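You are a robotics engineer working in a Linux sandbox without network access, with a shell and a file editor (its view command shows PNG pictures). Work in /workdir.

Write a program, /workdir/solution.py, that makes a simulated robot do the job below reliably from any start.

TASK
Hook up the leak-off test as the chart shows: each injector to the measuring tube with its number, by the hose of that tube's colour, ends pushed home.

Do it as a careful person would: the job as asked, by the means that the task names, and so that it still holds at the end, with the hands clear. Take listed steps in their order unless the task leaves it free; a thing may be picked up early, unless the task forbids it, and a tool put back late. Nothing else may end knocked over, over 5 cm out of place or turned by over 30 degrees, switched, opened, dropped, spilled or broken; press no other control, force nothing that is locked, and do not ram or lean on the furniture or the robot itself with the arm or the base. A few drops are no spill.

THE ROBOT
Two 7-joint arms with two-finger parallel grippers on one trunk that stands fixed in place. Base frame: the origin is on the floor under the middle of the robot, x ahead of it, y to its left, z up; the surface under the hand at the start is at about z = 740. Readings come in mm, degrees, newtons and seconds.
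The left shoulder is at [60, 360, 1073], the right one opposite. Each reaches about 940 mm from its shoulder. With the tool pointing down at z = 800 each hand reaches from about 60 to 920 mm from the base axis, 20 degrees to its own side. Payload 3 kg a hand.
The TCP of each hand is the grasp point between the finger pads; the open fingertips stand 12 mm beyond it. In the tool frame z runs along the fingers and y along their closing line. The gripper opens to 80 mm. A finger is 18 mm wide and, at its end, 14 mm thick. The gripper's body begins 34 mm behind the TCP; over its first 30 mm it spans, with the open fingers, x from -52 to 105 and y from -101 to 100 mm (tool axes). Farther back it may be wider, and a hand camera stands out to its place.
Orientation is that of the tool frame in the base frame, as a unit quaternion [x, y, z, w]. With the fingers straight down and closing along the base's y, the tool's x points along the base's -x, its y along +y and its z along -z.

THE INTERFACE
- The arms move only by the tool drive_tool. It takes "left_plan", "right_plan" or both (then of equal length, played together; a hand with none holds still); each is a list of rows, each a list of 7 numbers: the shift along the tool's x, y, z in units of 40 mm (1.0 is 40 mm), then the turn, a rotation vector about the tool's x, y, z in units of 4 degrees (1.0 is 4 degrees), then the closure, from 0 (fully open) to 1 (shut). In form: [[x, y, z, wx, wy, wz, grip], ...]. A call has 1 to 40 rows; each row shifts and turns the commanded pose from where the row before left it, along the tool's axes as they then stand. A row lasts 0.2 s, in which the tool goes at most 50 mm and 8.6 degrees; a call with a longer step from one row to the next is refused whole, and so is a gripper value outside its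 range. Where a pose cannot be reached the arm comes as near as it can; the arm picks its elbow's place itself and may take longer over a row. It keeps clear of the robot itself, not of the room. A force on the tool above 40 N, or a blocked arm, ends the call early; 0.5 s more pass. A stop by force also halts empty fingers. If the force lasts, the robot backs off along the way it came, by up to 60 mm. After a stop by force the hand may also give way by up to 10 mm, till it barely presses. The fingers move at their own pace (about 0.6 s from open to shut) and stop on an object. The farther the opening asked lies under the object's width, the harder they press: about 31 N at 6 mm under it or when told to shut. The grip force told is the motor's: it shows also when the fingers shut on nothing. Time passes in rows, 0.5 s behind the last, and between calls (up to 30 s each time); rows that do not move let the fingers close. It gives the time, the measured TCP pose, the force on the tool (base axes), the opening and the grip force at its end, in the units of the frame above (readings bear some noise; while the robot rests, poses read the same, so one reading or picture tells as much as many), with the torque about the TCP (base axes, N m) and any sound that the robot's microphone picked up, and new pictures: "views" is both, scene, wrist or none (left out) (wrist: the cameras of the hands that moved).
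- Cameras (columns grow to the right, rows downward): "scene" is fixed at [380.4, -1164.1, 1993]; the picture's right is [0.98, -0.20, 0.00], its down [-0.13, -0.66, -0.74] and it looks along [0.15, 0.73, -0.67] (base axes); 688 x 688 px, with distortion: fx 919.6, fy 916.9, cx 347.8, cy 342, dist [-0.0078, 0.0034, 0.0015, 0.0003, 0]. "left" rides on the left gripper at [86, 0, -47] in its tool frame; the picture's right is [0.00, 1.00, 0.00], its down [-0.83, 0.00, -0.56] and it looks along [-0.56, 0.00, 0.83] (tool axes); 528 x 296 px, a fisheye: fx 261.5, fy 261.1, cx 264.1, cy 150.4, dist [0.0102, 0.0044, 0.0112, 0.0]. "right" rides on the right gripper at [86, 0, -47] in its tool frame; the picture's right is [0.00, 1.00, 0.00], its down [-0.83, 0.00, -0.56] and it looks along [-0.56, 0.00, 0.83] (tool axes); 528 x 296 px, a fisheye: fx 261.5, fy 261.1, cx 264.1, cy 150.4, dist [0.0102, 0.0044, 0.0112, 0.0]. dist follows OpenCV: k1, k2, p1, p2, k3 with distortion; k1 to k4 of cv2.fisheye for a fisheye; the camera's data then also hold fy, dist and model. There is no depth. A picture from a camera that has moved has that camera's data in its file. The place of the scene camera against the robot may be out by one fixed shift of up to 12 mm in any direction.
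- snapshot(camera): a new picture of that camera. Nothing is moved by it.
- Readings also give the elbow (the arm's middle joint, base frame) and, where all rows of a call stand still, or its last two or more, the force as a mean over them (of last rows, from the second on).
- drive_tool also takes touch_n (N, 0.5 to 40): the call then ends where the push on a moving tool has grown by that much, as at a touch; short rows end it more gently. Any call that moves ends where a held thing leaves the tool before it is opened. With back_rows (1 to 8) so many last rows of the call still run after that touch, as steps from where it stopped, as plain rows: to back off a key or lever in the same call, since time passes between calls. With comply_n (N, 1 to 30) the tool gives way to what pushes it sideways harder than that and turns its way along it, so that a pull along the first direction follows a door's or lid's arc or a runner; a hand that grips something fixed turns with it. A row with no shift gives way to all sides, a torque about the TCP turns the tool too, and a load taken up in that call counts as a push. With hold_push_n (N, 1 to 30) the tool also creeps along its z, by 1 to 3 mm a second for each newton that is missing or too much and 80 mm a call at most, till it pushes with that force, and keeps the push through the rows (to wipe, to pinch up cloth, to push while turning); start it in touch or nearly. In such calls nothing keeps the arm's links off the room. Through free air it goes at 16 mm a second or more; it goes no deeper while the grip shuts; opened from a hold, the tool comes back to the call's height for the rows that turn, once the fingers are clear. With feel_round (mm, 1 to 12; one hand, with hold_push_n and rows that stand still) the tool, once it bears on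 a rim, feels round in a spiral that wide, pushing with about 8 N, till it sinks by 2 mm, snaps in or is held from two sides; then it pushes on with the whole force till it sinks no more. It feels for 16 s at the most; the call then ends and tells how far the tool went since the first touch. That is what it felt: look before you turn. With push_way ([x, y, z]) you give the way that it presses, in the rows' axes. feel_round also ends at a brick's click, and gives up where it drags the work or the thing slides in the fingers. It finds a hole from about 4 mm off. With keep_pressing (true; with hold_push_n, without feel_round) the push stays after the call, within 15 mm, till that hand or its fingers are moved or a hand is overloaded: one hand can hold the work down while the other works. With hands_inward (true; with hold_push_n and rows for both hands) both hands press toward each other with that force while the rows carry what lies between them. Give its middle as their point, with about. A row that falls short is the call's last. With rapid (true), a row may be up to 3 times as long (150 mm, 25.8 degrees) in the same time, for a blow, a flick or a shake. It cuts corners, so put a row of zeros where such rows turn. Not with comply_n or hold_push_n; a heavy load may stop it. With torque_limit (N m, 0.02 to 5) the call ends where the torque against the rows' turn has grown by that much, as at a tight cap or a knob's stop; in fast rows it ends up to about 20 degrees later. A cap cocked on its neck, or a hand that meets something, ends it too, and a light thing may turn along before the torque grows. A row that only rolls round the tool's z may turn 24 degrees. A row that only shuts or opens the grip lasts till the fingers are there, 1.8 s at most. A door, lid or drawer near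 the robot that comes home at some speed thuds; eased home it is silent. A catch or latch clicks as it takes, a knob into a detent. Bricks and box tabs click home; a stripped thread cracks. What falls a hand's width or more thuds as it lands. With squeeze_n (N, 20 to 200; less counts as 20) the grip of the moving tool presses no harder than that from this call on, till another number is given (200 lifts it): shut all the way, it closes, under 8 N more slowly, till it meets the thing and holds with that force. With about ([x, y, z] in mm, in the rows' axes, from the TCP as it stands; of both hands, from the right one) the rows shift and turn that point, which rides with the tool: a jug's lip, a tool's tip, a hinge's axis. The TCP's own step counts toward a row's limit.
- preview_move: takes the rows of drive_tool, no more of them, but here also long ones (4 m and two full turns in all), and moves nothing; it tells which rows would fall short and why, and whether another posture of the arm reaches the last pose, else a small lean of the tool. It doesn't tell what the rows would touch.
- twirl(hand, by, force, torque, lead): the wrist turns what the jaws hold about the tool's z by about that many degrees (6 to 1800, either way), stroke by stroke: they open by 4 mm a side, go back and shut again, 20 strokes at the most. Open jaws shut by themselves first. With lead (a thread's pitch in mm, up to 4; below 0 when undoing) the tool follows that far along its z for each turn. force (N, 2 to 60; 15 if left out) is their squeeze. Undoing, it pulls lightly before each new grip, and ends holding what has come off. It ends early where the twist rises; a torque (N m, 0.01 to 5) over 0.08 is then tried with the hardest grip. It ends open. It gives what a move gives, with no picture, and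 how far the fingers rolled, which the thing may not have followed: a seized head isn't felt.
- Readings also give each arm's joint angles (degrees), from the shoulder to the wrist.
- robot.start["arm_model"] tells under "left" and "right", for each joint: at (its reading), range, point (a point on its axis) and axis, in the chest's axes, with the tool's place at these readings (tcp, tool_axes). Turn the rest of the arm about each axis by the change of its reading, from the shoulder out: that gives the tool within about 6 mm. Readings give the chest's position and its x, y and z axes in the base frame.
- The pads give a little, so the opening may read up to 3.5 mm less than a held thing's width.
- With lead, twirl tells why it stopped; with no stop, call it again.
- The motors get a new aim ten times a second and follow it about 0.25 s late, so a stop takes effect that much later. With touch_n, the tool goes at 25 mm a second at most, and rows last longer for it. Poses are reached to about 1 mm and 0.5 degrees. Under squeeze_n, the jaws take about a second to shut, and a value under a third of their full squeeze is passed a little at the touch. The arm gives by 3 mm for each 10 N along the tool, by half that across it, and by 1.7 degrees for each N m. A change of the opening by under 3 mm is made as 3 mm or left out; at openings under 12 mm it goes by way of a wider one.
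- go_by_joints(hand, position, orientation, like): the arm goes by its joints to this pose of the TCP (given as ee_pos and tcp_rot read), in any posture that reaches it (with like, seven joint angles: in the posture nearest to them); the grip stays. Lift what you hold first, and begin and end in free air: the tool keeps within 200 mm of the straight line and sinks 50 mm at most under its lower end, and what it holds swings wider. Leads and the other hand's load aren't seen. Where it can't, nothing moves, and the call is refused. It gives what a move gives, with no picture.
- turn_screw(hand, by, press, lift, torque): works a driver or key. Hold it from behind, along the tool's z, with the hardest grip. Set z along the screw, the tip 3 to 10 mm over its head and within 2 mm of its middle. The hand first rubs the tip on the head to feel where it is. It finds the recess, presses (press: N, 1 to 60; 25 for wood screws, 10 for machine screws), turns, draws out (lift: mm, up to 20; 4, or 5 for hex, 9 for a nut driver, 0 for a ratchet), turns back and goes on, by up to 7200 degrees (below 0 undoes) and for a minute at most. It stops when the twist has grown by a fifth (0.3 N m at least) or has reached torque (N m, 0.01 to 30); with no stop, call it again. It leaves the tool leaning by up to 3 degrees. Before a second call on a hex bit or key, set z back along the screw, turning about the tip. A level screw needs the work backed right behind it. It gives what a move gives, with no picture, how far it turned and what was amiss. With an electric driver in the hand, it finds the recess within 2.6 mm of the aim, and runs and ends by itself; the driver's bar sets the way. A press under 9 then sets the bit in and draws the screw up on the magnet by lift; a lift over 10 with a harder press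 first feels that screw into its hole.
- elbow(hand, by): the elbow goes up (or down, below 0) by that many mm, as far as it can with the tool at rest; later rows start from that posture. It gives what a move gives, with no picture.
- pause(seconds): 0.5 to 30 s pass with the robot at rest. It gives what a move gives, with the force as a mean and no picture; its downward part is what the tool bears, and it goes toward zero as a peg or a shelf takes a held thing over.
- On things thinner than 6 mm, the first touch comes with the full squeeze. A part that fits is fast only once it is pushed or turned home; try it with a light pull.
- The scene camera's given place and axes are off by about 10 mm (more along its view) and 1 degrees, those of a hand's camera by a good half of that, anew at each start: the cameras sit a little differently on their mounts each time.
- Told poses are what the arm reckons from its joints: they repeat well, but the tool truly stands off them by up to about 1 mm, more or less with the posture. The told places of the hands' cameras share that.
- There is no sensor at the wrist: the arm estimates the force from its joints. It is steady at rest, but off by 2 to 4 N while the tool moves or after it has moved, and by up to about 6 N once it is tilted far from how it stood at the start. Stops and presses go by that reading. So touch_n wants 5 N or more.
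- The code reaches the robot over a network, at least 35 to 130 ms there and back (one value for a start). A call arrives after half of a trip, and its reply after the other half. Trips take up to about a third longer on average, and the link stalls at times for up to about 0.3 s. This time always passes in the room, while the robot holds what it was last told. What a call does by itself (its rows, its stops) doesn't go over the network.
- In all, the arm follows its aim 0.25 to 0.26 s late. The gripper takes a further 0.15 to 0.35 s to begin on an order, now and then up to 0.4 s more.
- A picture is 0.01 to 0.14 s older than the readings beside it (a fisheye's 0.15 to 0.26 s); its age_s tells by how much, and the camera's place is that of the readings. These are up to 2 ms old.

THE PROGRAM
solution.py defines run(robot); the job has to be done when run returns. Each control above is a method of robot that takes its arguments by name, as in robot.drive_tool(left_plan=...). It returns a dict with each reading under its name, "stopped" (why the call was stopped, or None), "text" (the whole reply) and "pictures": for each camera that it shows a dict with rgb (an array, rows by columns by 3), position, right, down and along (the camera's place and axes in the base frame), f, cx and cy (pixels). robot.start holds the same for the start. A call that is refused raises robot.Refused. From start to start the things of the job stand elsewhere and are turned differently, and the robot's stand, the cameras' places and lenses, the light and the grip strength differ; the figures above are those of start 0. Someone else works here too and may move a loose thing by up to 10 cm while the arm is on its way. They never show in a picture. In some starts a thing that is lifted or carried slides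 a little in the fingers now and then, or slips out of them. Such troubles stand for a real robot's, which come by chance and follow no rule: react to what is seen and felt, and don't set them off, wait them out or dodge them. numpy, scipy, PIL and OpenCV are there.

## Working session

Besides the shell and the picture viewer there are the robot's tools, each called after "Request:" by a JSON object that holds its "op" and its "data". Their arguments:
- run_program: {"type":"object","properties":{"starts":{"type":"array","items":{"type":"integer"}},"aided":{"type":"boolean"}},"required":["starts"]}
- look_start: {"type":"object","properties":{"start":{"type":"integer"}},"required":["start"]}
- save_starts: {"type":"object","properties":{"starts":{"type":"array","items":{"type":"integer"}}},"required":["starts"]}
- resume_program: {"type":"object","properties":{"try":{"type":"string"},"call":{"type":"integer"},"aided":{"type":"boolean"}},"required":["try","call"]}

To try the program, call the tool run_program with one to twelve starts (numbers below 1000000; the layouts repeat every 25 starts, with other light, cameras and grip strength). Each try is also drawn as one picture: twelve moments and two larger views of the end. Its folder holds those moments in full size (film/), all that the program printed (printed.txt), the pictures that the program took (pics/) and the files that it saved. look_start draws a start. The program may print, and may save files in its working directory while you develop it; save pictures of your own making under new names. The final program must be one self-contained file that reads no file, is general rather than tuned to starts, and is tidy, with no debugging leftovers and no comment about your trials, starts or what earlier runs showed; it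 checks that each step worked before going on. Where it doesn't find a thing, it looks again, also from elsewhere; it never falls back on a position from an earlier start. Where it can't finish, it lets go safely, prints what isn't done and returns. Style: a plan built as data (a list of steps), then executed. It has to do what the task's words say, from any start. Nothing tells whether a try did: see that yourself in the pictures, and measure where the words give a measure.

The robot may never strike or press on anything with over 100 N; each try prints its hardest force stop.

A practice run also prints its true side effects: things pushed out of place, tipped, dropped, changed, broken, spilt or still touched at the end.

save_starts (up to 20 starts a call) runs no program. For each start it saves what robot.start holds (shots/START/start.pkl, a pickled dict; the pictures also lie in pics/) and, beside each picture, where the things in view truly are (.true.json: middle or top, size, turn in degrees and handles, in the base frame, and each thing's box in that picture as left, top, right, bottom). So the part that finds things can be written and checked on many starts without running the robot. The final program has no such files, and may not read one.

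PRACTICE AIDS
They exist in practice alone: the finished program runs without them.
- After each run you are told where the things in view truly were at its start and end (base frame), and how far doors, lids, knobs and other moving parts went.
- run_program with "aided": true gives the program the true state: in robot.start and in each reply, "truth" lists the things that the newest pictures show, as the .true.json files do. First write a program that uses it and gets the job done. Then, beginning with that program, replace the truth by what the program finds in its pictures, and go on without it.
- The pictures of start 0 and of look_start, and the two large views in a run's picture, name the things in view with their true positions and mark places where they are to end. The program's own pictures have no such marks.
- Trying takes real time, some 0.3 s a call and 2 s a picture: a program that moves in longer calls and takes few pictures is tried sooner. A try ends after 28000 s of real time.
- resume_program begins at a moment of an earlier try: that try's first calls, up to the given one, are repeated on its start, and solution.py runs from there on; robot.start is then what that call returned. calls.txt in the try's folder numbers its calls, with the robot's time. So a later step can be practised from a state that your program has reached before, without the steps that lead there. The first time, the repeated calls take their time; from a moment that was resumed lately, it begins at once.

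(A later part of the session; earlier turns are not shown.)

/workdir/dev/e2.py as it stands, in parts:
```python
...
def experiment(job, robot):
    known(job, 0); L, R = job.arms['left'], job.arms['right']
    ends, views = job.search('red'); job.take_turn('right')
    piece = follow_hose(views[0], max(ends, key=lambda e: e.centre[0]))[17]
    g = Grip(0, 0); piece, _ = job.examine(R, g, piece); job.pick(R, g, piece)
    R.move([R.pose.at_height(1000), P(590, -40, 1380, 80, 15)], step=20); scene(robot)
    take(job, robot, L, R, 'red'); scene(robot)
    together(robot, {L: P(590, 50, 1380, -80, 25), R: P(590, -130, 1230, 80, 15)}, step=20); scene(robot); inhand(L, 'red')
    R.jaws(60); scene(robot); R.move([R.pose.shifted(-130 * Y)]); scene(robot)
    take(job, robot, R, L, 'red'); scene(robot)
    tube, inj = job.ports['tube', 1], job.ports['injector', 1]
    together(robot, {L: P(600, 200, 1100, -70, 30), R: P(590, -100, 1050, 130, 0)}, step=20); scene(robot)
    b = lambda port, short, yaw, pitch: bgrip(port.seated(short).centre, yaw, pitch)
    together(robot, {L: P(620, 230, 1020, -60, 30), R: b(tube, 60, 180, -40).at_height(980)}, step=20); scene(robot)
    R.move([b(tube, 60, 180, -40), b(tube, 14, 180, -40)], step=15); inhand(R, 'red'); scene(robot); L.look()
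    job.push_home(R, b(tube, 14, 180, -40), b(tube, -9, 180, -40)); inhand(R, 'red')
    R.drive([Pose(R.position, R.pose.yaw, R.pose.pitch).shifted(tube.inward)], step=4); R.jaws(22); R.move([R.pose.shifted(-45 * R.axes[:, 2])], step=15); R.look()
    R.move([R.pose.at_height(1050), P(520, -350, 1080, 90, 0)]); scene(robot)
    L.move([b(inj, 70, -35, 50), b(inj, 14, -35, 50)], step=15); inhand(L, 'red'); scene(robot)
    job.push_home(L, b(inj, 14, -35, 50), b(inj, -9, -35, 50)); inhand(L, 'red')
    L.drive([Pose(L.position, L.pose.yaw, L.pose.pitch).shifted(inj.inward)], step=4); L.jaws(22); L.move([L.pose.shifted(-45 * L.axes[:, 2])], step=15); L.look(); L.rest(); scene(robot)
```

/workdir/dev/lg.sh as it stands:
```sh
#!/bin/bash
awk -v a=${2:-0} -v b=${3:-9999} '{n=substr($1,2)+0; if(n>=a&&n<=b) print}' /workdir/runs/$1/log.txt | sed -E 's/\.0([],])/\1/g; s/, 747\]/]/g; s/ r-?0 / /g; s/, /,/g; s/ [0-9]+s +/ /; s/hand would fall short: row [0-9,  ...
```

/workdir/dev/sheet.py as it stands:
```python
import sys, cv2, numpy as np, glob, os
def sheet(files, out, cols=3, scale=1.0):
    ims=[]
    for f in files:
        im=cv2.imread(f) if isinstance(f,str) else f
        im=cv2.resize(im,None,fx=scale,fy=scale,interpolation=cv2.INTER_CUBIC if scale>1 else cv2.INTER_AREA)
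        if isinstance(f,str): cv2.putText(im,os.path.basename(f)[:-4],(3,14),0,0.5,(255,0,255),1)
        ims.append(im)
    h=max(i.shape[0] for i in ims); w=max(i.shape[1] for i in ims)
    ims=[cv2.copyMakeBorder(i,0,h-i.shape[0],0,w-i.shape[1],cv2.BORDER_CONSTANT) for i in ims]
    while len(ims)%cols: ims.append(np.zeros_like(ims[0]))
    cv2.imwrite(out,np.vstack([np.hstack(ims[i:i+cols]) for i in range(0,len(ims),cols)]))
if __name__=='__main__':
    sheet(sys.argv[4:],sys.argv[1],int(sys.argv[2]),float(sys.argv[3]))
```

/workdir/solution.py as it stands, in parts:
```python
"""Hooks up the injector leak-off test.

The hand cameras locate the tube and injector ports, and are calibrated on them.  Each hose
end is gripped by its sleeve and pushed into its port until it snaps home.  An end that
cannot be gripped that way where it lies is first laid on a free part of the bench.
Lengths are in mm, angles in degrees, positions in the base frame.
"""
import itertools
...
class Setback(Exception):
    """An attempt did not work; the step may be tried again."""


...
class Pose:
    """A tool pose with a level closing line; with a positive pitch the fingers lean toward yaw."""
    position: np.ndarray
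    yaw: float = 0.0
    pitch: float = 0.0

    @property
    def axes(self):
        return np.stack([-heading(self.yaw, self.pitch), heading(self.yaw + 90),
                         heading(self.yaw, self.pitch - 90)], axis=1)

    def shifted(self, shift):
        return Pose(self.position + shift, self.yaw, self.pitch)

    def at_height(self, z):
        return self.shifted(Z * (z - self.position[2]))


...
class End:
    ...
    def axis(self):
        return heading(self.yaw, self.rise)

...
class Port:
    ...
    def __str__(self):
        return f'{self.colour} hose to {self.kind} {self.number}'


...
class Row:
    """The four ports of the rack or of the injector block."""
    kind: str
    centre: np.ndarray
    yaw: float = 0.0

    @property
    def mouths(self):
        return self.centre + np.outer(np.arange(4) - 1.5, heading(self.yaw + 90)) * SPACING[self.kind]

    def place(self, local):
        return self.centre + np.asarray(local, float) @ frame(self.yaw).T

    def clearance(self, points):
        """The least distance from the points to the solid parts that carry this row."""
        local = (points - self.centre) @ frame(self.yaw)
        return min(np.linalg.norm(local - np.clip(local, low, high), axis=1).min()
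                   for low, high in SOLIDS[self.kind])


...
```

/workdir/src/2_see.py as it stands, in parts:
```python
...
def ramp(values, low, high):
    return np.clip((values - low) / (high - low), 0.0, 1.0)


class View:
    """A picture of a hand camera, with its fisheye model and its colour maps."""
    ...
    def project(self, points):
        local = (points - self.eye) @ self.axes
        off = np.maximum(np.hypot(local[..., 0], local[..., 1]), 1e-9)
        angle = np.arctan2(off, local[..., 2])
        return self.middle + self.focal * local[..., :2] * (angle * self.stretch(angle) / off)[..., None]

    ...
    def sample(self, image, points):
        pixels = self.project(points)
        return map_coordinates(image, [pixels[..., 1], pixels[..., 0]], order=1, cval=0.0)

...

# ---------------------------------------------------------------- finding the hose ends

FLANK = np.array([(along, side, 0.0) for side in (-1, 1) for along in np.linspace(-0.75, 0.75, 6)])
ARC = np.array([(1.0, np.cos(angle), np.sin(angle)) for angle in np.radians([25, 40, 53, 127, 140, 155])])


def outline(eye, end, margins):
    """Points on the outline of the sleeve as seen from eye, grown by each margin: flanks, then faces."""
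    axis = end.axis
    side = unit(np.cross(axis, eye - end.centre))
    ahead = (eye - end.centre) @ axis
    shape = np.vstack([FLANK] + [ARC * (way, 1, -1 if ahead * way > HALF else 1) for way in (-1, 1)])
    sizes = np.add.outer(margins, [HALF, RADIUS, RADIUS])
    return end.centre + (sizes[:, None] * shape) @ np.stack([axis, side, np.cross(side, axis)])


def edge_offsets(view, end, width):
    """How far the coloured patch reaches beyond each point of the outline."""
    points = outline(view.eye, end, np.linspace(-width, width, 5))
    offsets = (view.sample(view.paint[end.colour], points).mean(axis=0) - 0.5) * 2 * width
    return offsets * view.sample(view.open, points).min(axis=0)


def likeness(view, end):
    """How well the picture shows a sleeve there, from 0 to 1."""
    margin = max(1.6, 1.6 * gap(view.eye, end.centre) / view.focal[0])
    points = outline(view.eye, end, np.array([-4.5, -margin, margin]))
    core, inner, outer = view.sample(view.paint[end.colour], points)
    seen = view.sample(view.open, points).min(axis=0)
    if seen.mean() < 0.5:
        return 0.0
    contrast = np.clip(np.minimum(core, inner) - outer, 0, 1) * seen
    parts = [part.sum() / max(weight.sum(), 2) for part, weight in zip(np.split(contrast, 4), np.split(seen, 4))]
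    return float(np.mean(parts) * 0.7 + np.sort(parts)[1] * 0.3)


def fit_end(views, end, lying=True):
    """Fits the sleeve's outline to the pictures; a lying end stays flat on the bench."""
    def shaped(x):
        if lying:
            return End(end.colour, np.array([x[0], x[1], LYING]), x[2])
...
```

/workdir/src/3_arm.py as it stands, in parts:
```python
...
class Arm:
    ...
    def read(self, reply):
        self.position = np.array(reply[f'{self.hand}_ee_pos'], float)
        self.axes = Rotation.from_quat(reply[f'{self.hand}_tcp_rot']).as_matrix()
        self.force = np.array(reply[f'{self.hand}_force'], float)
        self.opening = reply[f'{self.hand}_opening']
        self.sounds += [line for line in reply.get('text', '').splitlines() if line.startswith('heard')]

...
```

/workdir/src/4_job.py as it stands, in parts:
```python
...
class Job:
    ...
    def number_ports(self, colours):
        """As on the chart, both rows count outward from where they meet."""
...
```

Request:
{"op": "resume_program", "data": {"try": "010_start0", "call": 32, "aided": true}}

```text
start 0: the program ran to its end; ended at 185 s after 107 calls; force stops 0; side effects: none; picture: runs/013_start0/film.png
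truly, at the start (base frame, mm): red hose middle [492.0, -168.0, 743.0]; red hose end middle [493.0, -17.0, 747.0], turned 10.0 degrees; red hose end middle [543.0, -26.0, 747.0], turned 162.0 degrees; blue hose middle [663.0, 346.0, 743.0]; blue hose end middle [614.0, 203.0, 747.0], turned 8.0 degrees; blue hose end middle [663.0, 195.0, 747.0], turned 107.0 degrees; yellow hose middle [600.0, 170.0, 743.0]; yellow hose end middle [594.0, 43.0, 747.0], turned 18.0 degrees; yellow hose end middle [639.0, 22.0, 747.0], turned 151.0 degrees; green hose middle [692.0, -234.0, 743.0]; green hose end middle [637.0, -97.0, 747.0], turned -167.0 degrees; green hose end middle [684.0, -81.0, 747.0], turned 24.0 degrees
truly, at the end (base frame, mm): red hose middle [686.0, -10.0, 825.0]; red hose end middle [750.0, 48.0, 878.0], turned 34.0 degrees; red hose end middle [731.0, -67.0, 875.0], turned 90.0 degrees; yellow hose middle [600.0, 170.0, 743.0]; yellow hose end middle [594.0, 43.0, 747.0], turned 18.0 degrees; yellow hose end middle [639.0, 22.0, 747.0], turned 151.0 degrees; green hose middle [692.0, -234.0, 743.0]; green hose end middle [637.0, -97.0, 747.0], turned -167.0 degrees; green hose end middle [684.0, -81.0, 747.0], turned 24.0 degrees
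calls 107 pics 35 sim 185.1 real 286
```

```bash
cd /workdir && sed -i 's/ | grep -v .* | cut/ | cut/' dev/lg.sh; dev/lg.sh 013_start0 0 999 150 | grep -v '^#[0-9]*  *[0-9.]* \[\[\['; python3 dev/sheet.py v/a.png 4 0.75 $(ls runs/013_start0/v*.png | sed -n '4p;8,15p;20p;22,35p'); python3 dev/sheet.py v/b.png 4 0.56 runs/013_start0/s*.png
```

```text
#0 kit [[[744.7,-131,874.8] 0.10] [[750.6,144.3,865.1] 0.13]] [[1.6,-2.1,-9.7,0.2,0.7,0.2] [0.7,-5,-7.9,0.3,0.4,0.6]] [green yellow blue red]
#2 -> search [[End(r [493.9,-17.6] y80) End(r [543.1,-26.4] y81)] [v2]]
#3 examine R G(0,0,0) Pc(r [517,-192,742.5] y84)
#8 -> examine [Pc(r [517,-192,742.5] y84) [v6 v8]]
#11 shut R P([517,-191,752] 84 0) err [0.9,-1.7,0.6] F [-0.9,0.1,7.5] o 3.40
#12 drive R P([590,-40,1380] 80 15) err [3.8,0,-2] F [0.5,0.3,-0.3] o 3.40 
#17 far [[[568,-62,1027] [-0,-0,-1] 3] [[604,46,1240] [0.1,0.2,-1] 14]]
#19 far [[[569,-91,1026] [-0,-0,-1] 3] [[604,46,1240] [0.1,0.2,-1] 14]]
#21 far [[[573,-91,1026] [-0,-0,-1] 4] [[604,46,1240] [0.1,0.2,-1] 14]]
#23 far [[[580,-78,1026] [-0,-0,-1] 2] [[603,46,1239] [0,0.2,-1] 14]]
#26 far [[[584,-71,1026] [-0,-0,-1] 2] [[604,45,1239] [0.1,0.2,-1] 14]]
#29 far [[[584,-71,980] [-0,-0,-1] 3] [[603,44,1193] [0,0.2,-1] 14]]
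#31 close [[[584,-71,980] [-0,-0,-1] 2] [[603,44,1193] [0,0.2,-1] 14]]
#33 close [[[587,-72,980] [-0,-0,-1] 2] [[664,9,1202] [0.5,-0.1,-0.9] 31]]
#35 close [[[586,-72,980] [-0,-0,-1] 3] [[609,41,1192] [0.1,0.2,-1] 13]]
#35 take P([585,-66,986] -80 50)
#37 pre [[[585,-71,980] [-0,-0,-1] 3] [[604,43,1192] [0.1,0.2,-1] 13]]
#39 inhand L [1.8,-1.3,7.7] [77,0,64] 3 44.10
#40 shut L P([585,-66,986] -80 50) err [-0.4,0.1,0.9] F [-1.3,-1.9,-0.7] o 12.90
#41 inhand L [1.7,-0.5,7.9] [77,0,64] 0 12.90
#43 together L P([590,50,1380] -80 25) [-1.6,2.3,-0.2] [-0.7,-3.7,-1.7] 12.90
#43 together R P([590,-130,1230] 80 15) [-1.6,-0.8,0.3] [0.2,0.8,0.6] 3.40
#45 inhand L [1.2,0.2,8.1] [77,2,63] 25 12.90
#52 far [[[615,-32,921] [0.1,0,-1] 7] [[588,50,1373] [-0.1,0.4,-0.9] 25]]
#54 far [[[615,-32,921] [0.1,0,-1] 7] [[588,50,1373] [-0.1,0.4,-0.9] 25]]
#56 far [[[615,-32,921] [0.1,0,-1] 7] [[588,50,1373] [-0.1,0.4,-0.9] 25]]
#58 far [[[615,-32,921] [0.1,0,-1] 7] [[588,50,1373] [-0.1,0.4,-0.9] 25]]
#61 far [[[615,-32,921] [0.1,0,-1] 7] [[588,50,1373] [-0.1,0.4,-0.9] 25]]
#64 far [[[611,-30,979] [0.1,-0,-1] 6] [[589,50,1432] [-0,0.4,-0.9] 25]]
#66 close [[[611,-30,979] [0.1,-0,-1] 6] [[589,50,1432] [-0,0.4,-0.9] 25]]
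#68 close [[[611,-30,979] [0.1,-0,-1] 6] [[589,50,1432] [-0,0.4,-0.9] 25]]
#70 close [[[611,-30,979] [0.1,-0,-1] 6] [[589,50,1432] [-0,0.4,-0.9] 25]]
#70 take P([610,-36,985] 80 48)
#72 pre [[[611,-30,979] [0.1,-0,-1] 6] [[589,50,1432] [-0,0.4,-0.9] 25]]
#74 inhand R [-0,-1.6,8.3] [76,-10,64] 6 44.10
#75 shut R P([610,-36,985] 80 48) err [-1.6,-0.3,-0.1] F [0.6,-0.4,-1] o 12.90
#76 inhand R [-0.5,0.6,8.9] [74,0,67] 1 12.90
#78 together L P([600,200,1100] -70 30) [-1.1,0.9,-0.2] [-0.4,-0.7,-1.4] 12.90
#78 together R P([590,-100,1050] 130 0) [-1.3,-0.9,-0.2] [-1.9,0,2.5] 12.90
#80 together L P([620,230,1020] -60 30) [-1.4,0.8,0.3] [-0.8,-2,-1] 12.90
#80 together R P([666,-68,980] 180 -40) [-1.4,-0.4,-0.9] [0.7,1.1,1.2] 12.90
#83 inhand R [-2.2,0,8.1] [73,0,68] 88 12.90
#87 !! drive_tool r  ['heard: snap']
#87 drive R P([737,-68,882] 180 -40) err [-9.9,1,0.7] F [-25.1,-5.9,5.4] o 12.90 {'step': 2,'touch_n': 30}
#88 inhand R [-1.7,-0.1,8.6] [74,0,68] 89 12.90
#96 inhand L [2.2,0.1,8.1] [77,0,64] 1 12.90
#99 !! drive_tool l  ['heard: snap']
#99 drive L P([746,50,873] -35 50) err [0.2,0.9,10.6] F [-5,-2.6,17.9] o 12.90 {'step': 2,'touch_n': 30}
#100 inhand L [1.5,0.1,7.5] [77,-0,63] 0 12.90
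#105 drive L P([380,520,1080] 0 0) err [-3.2,-0.2,-1.1] F [-1.5,1.8,-0.5] o 21.70 
```

View /workdir/v/a.png

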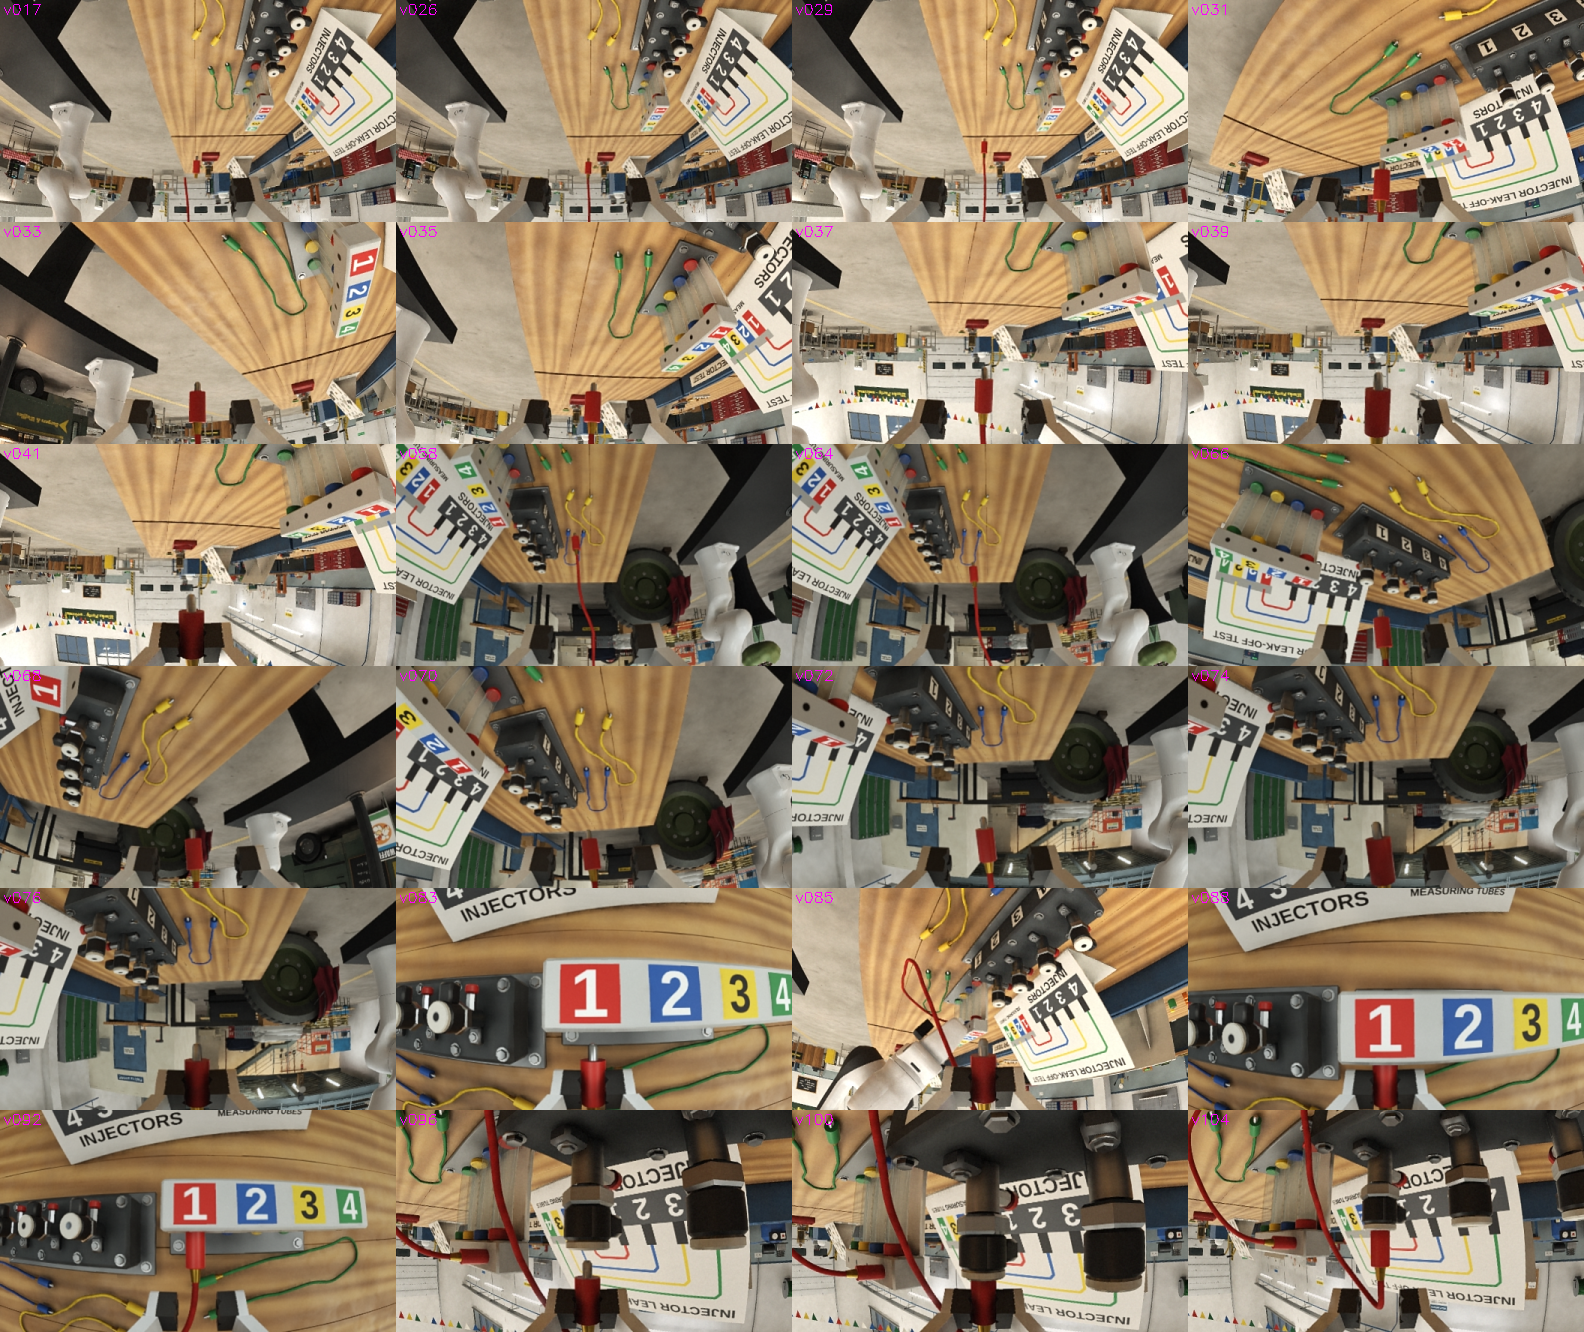

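View /workdir/v/b.png

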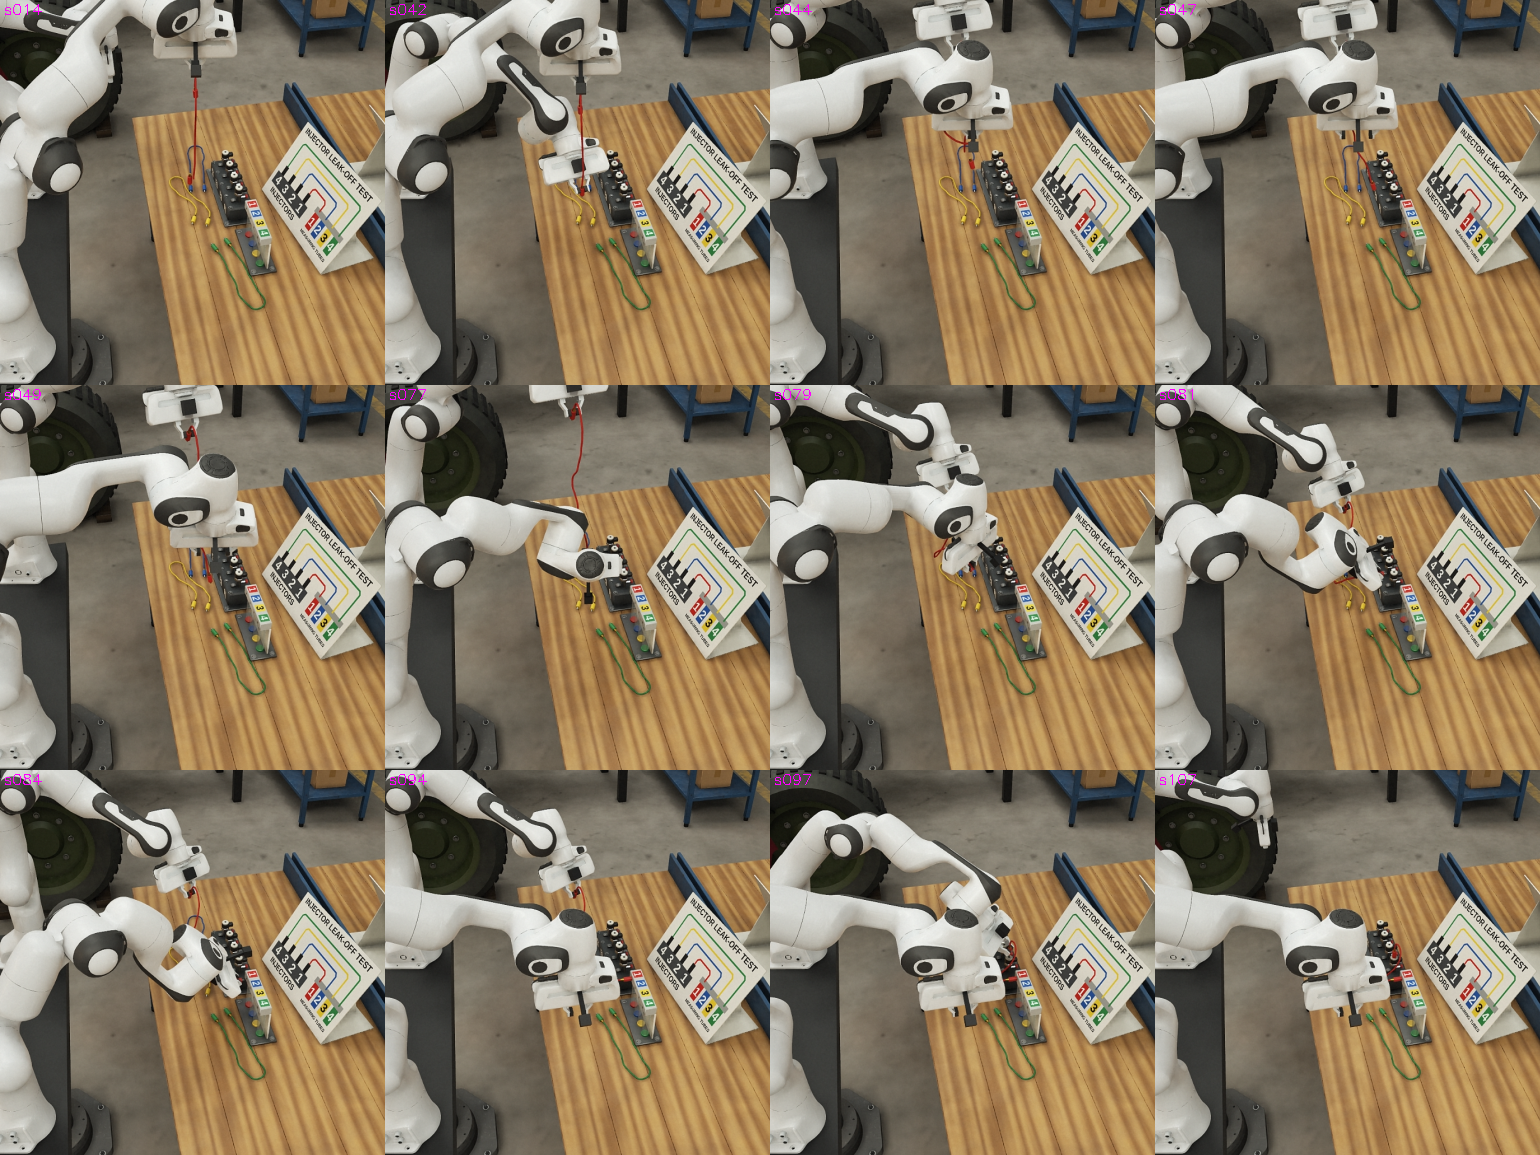

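```bash
cd /workdir && cp -r src src_old
cat > src/1_base.py <<'E'
"""Hooks up the injector leak-off test.

The hand cameras locate the tube and injector ports, and are calibrated on them.  One hand
lifts a hose off the bench until its ends dangle.  The hands then take the two ends in the
air, the right one pushes its end into the tube and the left one its end into the injector.
Lengths are in mm, angles in degrees, positions in the base frame.
"""
import itertools
from dataclasses import dataclass, replace

import cv2
import numpy as np
from scipy.ndimage import map_coordinates, maximum_filter
from scipy.optimize import least_squares, linear_sum_assignment
from scipy.spatial.transform import Rotation

X, Y, Z = np.eye(3)
COLOURS = ('red', 'blue', 'yellow', 'green')

BENCH = 740.0
RADIUS, HALF, TIP = 7.0, 13.0, 10.0     # a hose end: radius and half length of its sleeve, length of its tip
HOSE_RADIUS = 2.5
CRUISE = 1000.0                         # the tool clears the kit and its hoses at this height
HOIST = 1410.0                          # a hose held at this height dangles clear of them
SPACING = {'tube': 42.0, 'injector': 65.0}
HEIGHT = {'tube': 135.0, 'injector': 125.0}
SOLIDS = {                              # boxes about the middle of each row of ports
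    'tube': [((0, -86, -135), (28, 86, 12)), ((-24, -100, -135), (51, 100, -128))],
    'injector': [((-45, -136, -125), (45, 136, -61)), ((-60, -156, -125), (60, 156, -118)),
                 ((-30, -110, -65), (30, 110, -52)), ((-16, -114, -65), (30, 114, 0))],
}


class Setback(Exception):
    """An attempt did not work; the step may be tried again."""


def unit(vector):
    return vector / max(np.linalg.norm(vector), 1e-9)


def gap(a, b):
    return float(np.linalg.norm(np.subtract(a, b)))


def wrap(angle):
    return (angle + 180.0) % 360.0 - 180.0


def heading(yaw, rise=0.0):
    yaw, rise = np.radians([yaw, rise])
    return np.array([np.cos(yaw) * np.cos(rise), np.sin(yaw) * np.cos(rise), np.sin(rise)])


def bearing(vector):
    return float(np.degrees(np.arctan2(vector[1], vector[0])))


def frame(yaw):
    return np.stack([heading(yaw), heading(yaw + 90), Z], axis=1)


def corners(low, high):
    return np.array(list(itertools.product(*zip(low, high))), float)


def grid(*ranges):
    return np.stack(np.meshgrid(*ranges, indexing='ij'), axis=-1).astype(float)


@dataclass
class Pose:
    """A tool pose with a level closing line; with a positive pitch the fingers lean toward yaw."""
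    position: np.ndarray
    yaw: float = 0.0
    pitch: float = 0.0

    @property
    def axes(self):
        return np.stack([-heading(self.yaw, self.pitch), heading(self.yaw + 90),
                         heading(self.yaw, self.pitch - 90)], axis=1)

    def shifted(self, shift):
        return Pose(self.position + shift, self.yaw, self.pitch)

    def at_height(self, z):
        return self.shifted(Z * (z - self.position[2]))

    def toward(self, other, share):
        return Pose(self.position + share * (other.position - self.position),
                    self.yaw + share * (other.yaw - self.yaw), self.pitch + share * (other.pitch - self.pitch))

    def steps_to(self, other, step, turn):
        spin = np.hypot(other.yaw - self.yaw, other.pitch - self.pitch)
        return int(max(gap(self.position, other.position) / step, spin / turn)) + 1


@dataclass
class End:
    """A hose end: the middle of its sleeve, and the way its tip points."""
    colour: str
    centre: np.ndarray
    axis: np.ndarray
    score: float = 0.0

    def moved(self, axes, shift):
        return replace(self, centre=axes @ self.centre + shift, axis=axes @ self.axis)


@dataclass
class Port:
    kind: str
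    number: int
    mouth: np.ndarray
    yaw: float
    colour: str
    done: bool = False

    @property
    def inward(self):
        return heading(self.yaw) if self.kind == 'tube' else -Z

    @property
    def seat(self):
        """The hose end as it sits in this port."""
        return End(self.colour, self.mouth - HALF * self.inward, self.inward)

    def __str__(self):
        return f'{self.colour} hose to {self.kind} {self.number}'


@dataclass
class Row:
    """The four ports of the rack or of the injector block."""
    kind: str
    centre: np.ndarray
    yaw: float = 0.0

    @property
    def mouths(self):
        return self.centre + np.outer(np.arange(4) - 1.5, heading(self.yaw + 90)) * SPACING[self.kind]

    def clearance(self, points):
        """The least distance from the points to the solid parts that carry this row."""
        local = (points - self.centre) @ frame(self.yaw)
        return min(np.linalg.norm(local - np.clip(local, low, high), axis=1).min()
                   for low, high in SOLIDS[self.kind])
E
python3 - <<'E'
s=open('/workdir/src/2_see.py').read()
i=s.index('# ---------------------------------------------------------------- finding the hose ends')
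s=s[:i]+'''# ---------------------------------------------------------------- finding the hose ends

FLANK = np.array([(along, side, 0.0) for side in (-1, 1) for along in np.linspace(-0.75, 0.75, 6)])
ARC = np.array([(1.0, np.cos(angle), np.sin(angle)) for angle in np.radians([25, 40, 53, 127, 140, 155])])


def outline(eye, end, margins):
    """Points on the outline of the sleeve as seen from eye, grown by each margin: flanks, then faces."""
    side = unit(np.cross(end.axis, eye - end.centre))
    ahead = (eye - end.centre) @ end.axis
    shape = np.vstack([FLANK] + [ARC * (way, 1, -1 if ahead * way > HALF else 1) for way in (-1, 1)])
    sizes = np.add.outer(margins, [HALF, RADIUS, RADIUS])
    return end.centre + (sizes[:, None] * shape) @ np.stack([end.axis, side, np.cross(side, end.axis)])


def edge_offsets(view, end, width):
    """How far the coloured patch reaches beyond each point of the outline."""
    points = outline(view.eye, end, np.linspace(-width, width, 5))
    offsets = (view.sample(view.paint[end.colour], points).mean(axis=0) - 0.5) * 2 * width
    return offsets * view.sample(view.open, points).min(axis=0)


def likeness(view, end):
    """How well the picture shows a sleeve there, from 0 to 1."""
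    margin = max(1.6, 1.6 * gap(view.eye, end.centre) / view.focal[0])
    points = outline(view.eye, end, np.array([-4.5, -margin, margin]))
    core, inner, outer = view.sample(view.paint[end.colour], points)
    seen = view.sample(view.open, points).min(axis=0)
    contrast = np.clip(np.minimum(core, inner) - outer, 0, 1) * seen
    parts = [part.sum() / max(weight.sum(), 2) for part, weight in zip(np.split(contrast, 4), np.split(seen, 4))]
    return float(np.mean(parts) * 0.7 + np.sort(parts)[1] * 0.3)


def slopes(function, step=0.2):
    """A Jacobian by differences wide enough to span the grain of a picture."""
    def jacobian(x, *args):
        base = function(x, *args)
        return np.stack([(function(x + change, *args) - base) / step for change in np.eye(len(x)) * step], axis=1)
    return jacobian


def fit_end(views, end, trust=0.01):
    """Fits the sleeve's outline to the pictures, starting from a guess that is trusted so much."""
    across = np.linalg.svd(end.axis[None])[2][1:]

    def shaped(x):
        return End(end.colour, end.centre + x[:3], unit(end.axis + x[3:] @ across / HALF))

    def misfit(x, width):
        errors = [edge_offsets(view, shaped(x), width) * min(1.0, 150 / gap(view.eye, end.centre)) for view in views]
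        return np.concatenate(errors + [x * trust * (1, 1, 1, 5, 5)])

    x = np.zeros(5)
    for width in (4.0, 1.5):
        x = least_squares(misfit, x, slopes(misfit), args=(width,), loss='soft_l1', f_scale=0.4, ftol=1e-4, max_nfev=25).x
    return replace(shaped(x), score=float(np.median([likeness(view, shaped(x)) for view in views])))


def dangling_ends(views, colour, below):
    """The ends of this colour that hang tip down under a point."""
    span = np.arange(-160, 161, 5)
    points = below + grid(span, span, np.arange(-520, -100, 6))
    votes = 0.0
    for view in views:
        mask = cv2.resize(view.paint[colour] * view.open, None, fx=2, fy=2) > 0.5
        depth = cv2.resize(cv2.distanceTransform(mask.astype(np.uint8), cv2.DIST_L2, 5) / 2, view.open.shape[::-1])
        radius = view.sample(depth, points) * np.linalg.norm(points - view.eye, axis=-1) / view.focal[0]
        votes = votes + ramp(radius, 2.5, 6.5) * ramp(-radius, -12, -9)
    peaks = (votes >= maximum_filter(votes, 7)) & (votes > 1.1)
    ends = []
    for centre in points[peaks][np.argsort(-votes[peaks])[:12]]:
        end = fit_end(views, End(colour, centre, -Z), trust=0.03)
        if end.score > 0.5 and end.axis[2] < -0.7:
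            ends.append(end)
    ends.sort(key=lambda end: -end.score)
    return [end for i, end in enumerate(ends) if all(gap(end.centre, other.centre) > 20 for other in ends[:i])]


# ---------------------------------------------------------------- finding a hose on the bench

@dataclass
class Piece:
    """A straight piece of hose: how clearly it is seen, and how much lies where the fingers would go."""
    centre: np.ndarray
    yaw: float
    score: float
    clutter: float


def band_kernels(yaw, pitch):
    """Averaging kernels along a line: over a hose, just beside it, and under the two fingers."""
    along, across = np.abs(grid(*[np.arange(-32, 33, pitch)] * 2, [0])[:, :, 0] @ frame(yaw)).transpose(2, 0, 1)[:2]
    bands = [ramp(-along, -length - pitch, -length) * ramp(-abs(across - middle), -width - pitch, -width)
             for length, middle, width in ((16, 0, 0.5), (16, 5.5, 0.5), (13, 16.5, 8.5))]
    return [band / band.sum() for band in bands]


def find_pieces(views, colour, middle, reach, pitch=1.0):
    """The pieces of a hose that all these pictures show at the height of middle, within reach of it."""
    points = middle + grid(np.arange(-reach[0], reach[0], pitch), np.arange(-reach[1], reach[1], pitch), [0])[:, :, 0]
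    own, wood, hose = ([view.sample(view.paint[name] * view.open, points) for view in views]
                       for name in (colour, 'wood', 'hose'))
    taken = np.maximum(np.mean(hose, axis=0), 0.4 * (1 - np.max(wood, axis=0)))
    yaws, scores, clutter = np.arange(0, 180, 7.5), [], []
    for yaw in yaws:
        over, beside, fingers = band_kernels(yaw, pitch)
        scores.append(np.min([cv2.filter2D(image, -1, over - beside) for image in own], axis=0))
        clutter.append(cv2.filter2D(taken, -1, fingers))
    best, score = np.argmax(scores, axis=0), np.max(scores, axis=0)
    peaks = np.argwhere((score >= maximum_filter(score, 4)) & (score > 0.45))
    return [Piece(points[i, j], yaws[best[i, j]], float(score[i, j]), float(clutter[best[i, j]][i, j])) for i, j in peaks]
'''
open('/workdir/src/2_see.py','w').write(s)
E
cat > dev/load.py <<'E'
import sys,pickle,json,time; sys.path.insert(0,'/workdir/dev')
from sheet import sheet
import glob
exec('\n\n'.join(open(f).read() for f in sorted(glob.glob('/workdir/src/*.py'))))
import re
def load(run):
    V={}
    for d in pickle.load(open(f'{run}/views.pkl','rb')):
        V[d['n']]=d
    def get(n):
        d=V[n]; pic=dict(d['pic'],rgb=cv2.imread(f'{run}/v{n:03d}.png')[:,:,::-1].copy())
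        v=View(pic,d['hand'],d['mount'],[d['position']+corners(*b)@d['axes'].T for b in finger_boxes(d['opening'])]); v.d=d; v.n=n
        return v
    get.V=V
    line=[l for l in open(f'{run}/log.txt') if ' kit ' in l][-1]
    x=[float(a) for a in re.findall(r'-?\d+\.\d+',line)]
    class R: start=pickle.load(open('/workdir/shots/0/start.pkl','rb'))
    job=Job(R); job.rows=[Row('tube',np.array(x[:3]),x[3]),Row('injector',np.array(x[4:7]),x[7])]; job.number_ports(['green','yellow','blue','red'])
    return get,job
def tends(d,colour):
    T=d['truth'] or []
    hose=[np.array(c) for t in T if t['name']==colour+' hose' for c in t['corners']]; out=[]
    for t in T:
        if t['name']==colour+' hose end':
            c=np.array(t['centre']); h=min(hose,key=lambda p:gap(p,c)) if hose else c+Z
            out.append((c,unit(c-h) if gap(h,c)<30 else None,t['tilt']))
    return out
E
cat > dev/t11.py <<'E'
import sys; sys.path.insert(0,'dev')
import glob,pickle,time
from sheet import sheet
exec('\n\n'.join(open(f).read() for f in ['src/1_base.py','src/2_see.py']))
def finger_boxes(opening):
    half = opening / 2
    return [np.array(box) * (1, side, 1) for side in (-1, 1) for box in (((-9.5, half, -8), (9.5, half + 14, 12)), ((-11, half + 3, -34), (11, half + 30, -8)))]
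def load(run):
    V={d['n']:d for d in pickle.load(open(f'{run}/views.pkl','rb'))}
    def get(n):
        d=V[n]; pic=dict(d['pic'],rgb=cv2.imread(f'{run}/v{n:03d}.png')[:,:,::-1].copy())
        v=View(pic,d['hand'],d['mount'],[d['position']+corners(*b)@d['axes'].T for b in finger_boxes(d['opening'])]); v.d=d; v.n=n
        return v
    return get
get=load('runs/013_start0')
def show(e): return (e.centre.round(1).tolist(),e.axis.round(2).tolist(),round(e.score,2))
for ns,below in (((29,31,33),(590,-40,1333)),((64,66,68),(590,50,1440))):
    V=[get(n) for n in ns]; t=time.time(); E=dangling_ends(V,'red',np.array(below,float)); print([show(e) for e in E],time.time()-t)
for ns,g,hs in (((31,33,35,37,39),(585,-71,980),(41,45,85,96)),((66,68,70,72,74),(611,-30,979),(76,83,88))):
    V=[get(n) for n in ns]
    for k in (2,3,4,5):
        e=fit_end(V[:k],End('red',np.array(g)+(2.,-2,1),-Z)); print(k,show(e),[round(likeness(v,e),2) for v in V])
    d=V[-1].d; h=e.moved(d['axes'].T,-d['axes'].T@d['position']); print('inhand',show(h))
    h=End('red',h.centre*(1,0,1),unit(h.axis*(1,0,1)))
    for n in hs:
        v=get(n); d=v.d; e0=h.moved(d['axes'],d['position'])
        for tr in (0.03,0.2):
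            f=fit_end([v],e0,tr); print(' ',n,tr,round(likeness(v,e0),2),show(f.moved(d['axes'].T,-d['axes'].T@d['position'])))
E
python3 dev/t11.py
```

```text
[([585.6, -73.0, 980.1], [0.02, 0.01, -1.0], 0.78)] 0.7476294040679932
[([612.7, -30.1, 978.4], [0.09, -0.03, -1.0], 0.94)] 0.17409920692443848
2 ([585.7, -72.9, 980.1], [0.01, -0.0, -1.0], 0.89) [0.78, 1.0, 0.95, 0.62, 0.47]
3 ([585.7, -73.0, 980.1], [0.02, 0.02, -1.0], 0.95) [0.76, 1.0, 0.95, 0.63, 0.43]
4 ([585.5, -73.0, 980.2], [0.02, 0.02, -1.0], 0.85) [0.75, 1.0, 0.95, 0.73, 0.58]
5 ([584.7, -73.2, 980.2], [0.04, 0.08, -1.0], 0.94) [0.68, 0.99, 0.78, 0.96, 0.94]
inhand ([0.1, -1.1, 9.3], [0.81, 0.05, 0.58], 0.94)
  41 0.03 0.62 ([-4.4, -0.8, 11.2], [0.84, -0.01, 0.54], 0.67)
  41 0.2 0.62 ([-2.2, -0.8, 9.5], [0.81, -0.01, 0.58], 0.67)
  45 0.03 0.54 ([-2.6, -1.2, 9.8], [0.76, 0.03, 0.65], 0.67)
  45 0.2 0.54 ([-0.9, -1.1, 8.2], [0.81, 0.01, 0.59], 0.61)
  85 0.03 0.59 ([1.5, -0.4, 6.1], [0.84, -0.07, 0.54], 0.5)
  85 0.2 0.59 ([-1.9, -0.5, 9.1], [0.81, -0.01, 0.58], 0.67)
  96 0.03 0.61 ([-4.2, -1.3, 11.2], [0.88, 0.03, 0.47], 0.65)
  96 0.2 0.61 ([-1.9, -1.4, 9.6], [0.81, 0.01, 0.58], 0.63)
2 ([613.0, -30.0, 978.5], [0.07, -0.03, -1.0], 0.8) [1.0, 0.6, 0.96, 0.95, 0.98]
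3 ([612.5, -30.1, 978.5], [0.09, -0.03, -1.0], 1.0) [1.0, 0.6, 1.0, 1.0, 0.99]
4 ([612.4, -30.0, 978.6], [0.11, -0.01, -0.99], 1.0) [1.0, 0.6, 1.0, 1.0, 1.0]
5 ([612.3, -29.9, 978.8], [0.11, 0.01, -0.99], 1.0) [1.0, 0.6, 1.0, 1.0, 1.0]
inhand ([-0.1, -2.9, 8.6], [0.72, -0.1, 0.69], 1.0)
  76 0.03 0.5 ([0.1, -0.2, 7.3], [0.81, -0.01, 0.59], 0.5)
  76 0.2 0.5 ([-0.5, -0.6, 8.2], [0.72, -0.01, 0.69], 0.5)
  83 0.03 0.5 ([0.7, -0.1, 6.9], [0.74, 0.01, 0.67], 0.5)
  83 0.2 0.5 ([-0.2, -0.0, 7.8], [0.72, 0.0, 0.69], 0.5)
  88 0.03 0.17 ([1.4, -1.8, 7.5], [0.76, 0.02, 0.65], 0.17)
  88 0.2 0.17 ([1.5, -0.4, 7.4], [0.73, -0.0, 0.68], 0.17)
```

```bash
cd /workdir && cat >> dev/t11.py <<'E'
ims=[]
for n in (37,39,41,45,85,96,76,83):
    v=get(n); d=v.d; x0,y0,k=214,176,4
    h=End('red',np.array([1.,0,8]),np.array([.766,0,.643])).moved(d['axes'],d['position'])
    im=cv2.resize(v.rgb[y0:,x0:x0+100,::-1],None,fx=k,fy=k,interpolation=cv2.INTER_CUBIC)
    if n>39:
      for p,o in zip(v.project(outline(v.eye,h,np.array([0.]))[0]),v.sample(v.open,outline(v.eye,h,np.array([0.]))[0])):
        cv2.circle(im,tuple(((p-(x0,y0)+.5)*k).astype(int)),2,(0,255,0) if o>.5 else (255,0,0),-1)
    ims.append(im)
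sheet(ims,'v/a.png',4,1)
E
python3 dev/t11.py >/dev/null
```

```text
(no output)
```

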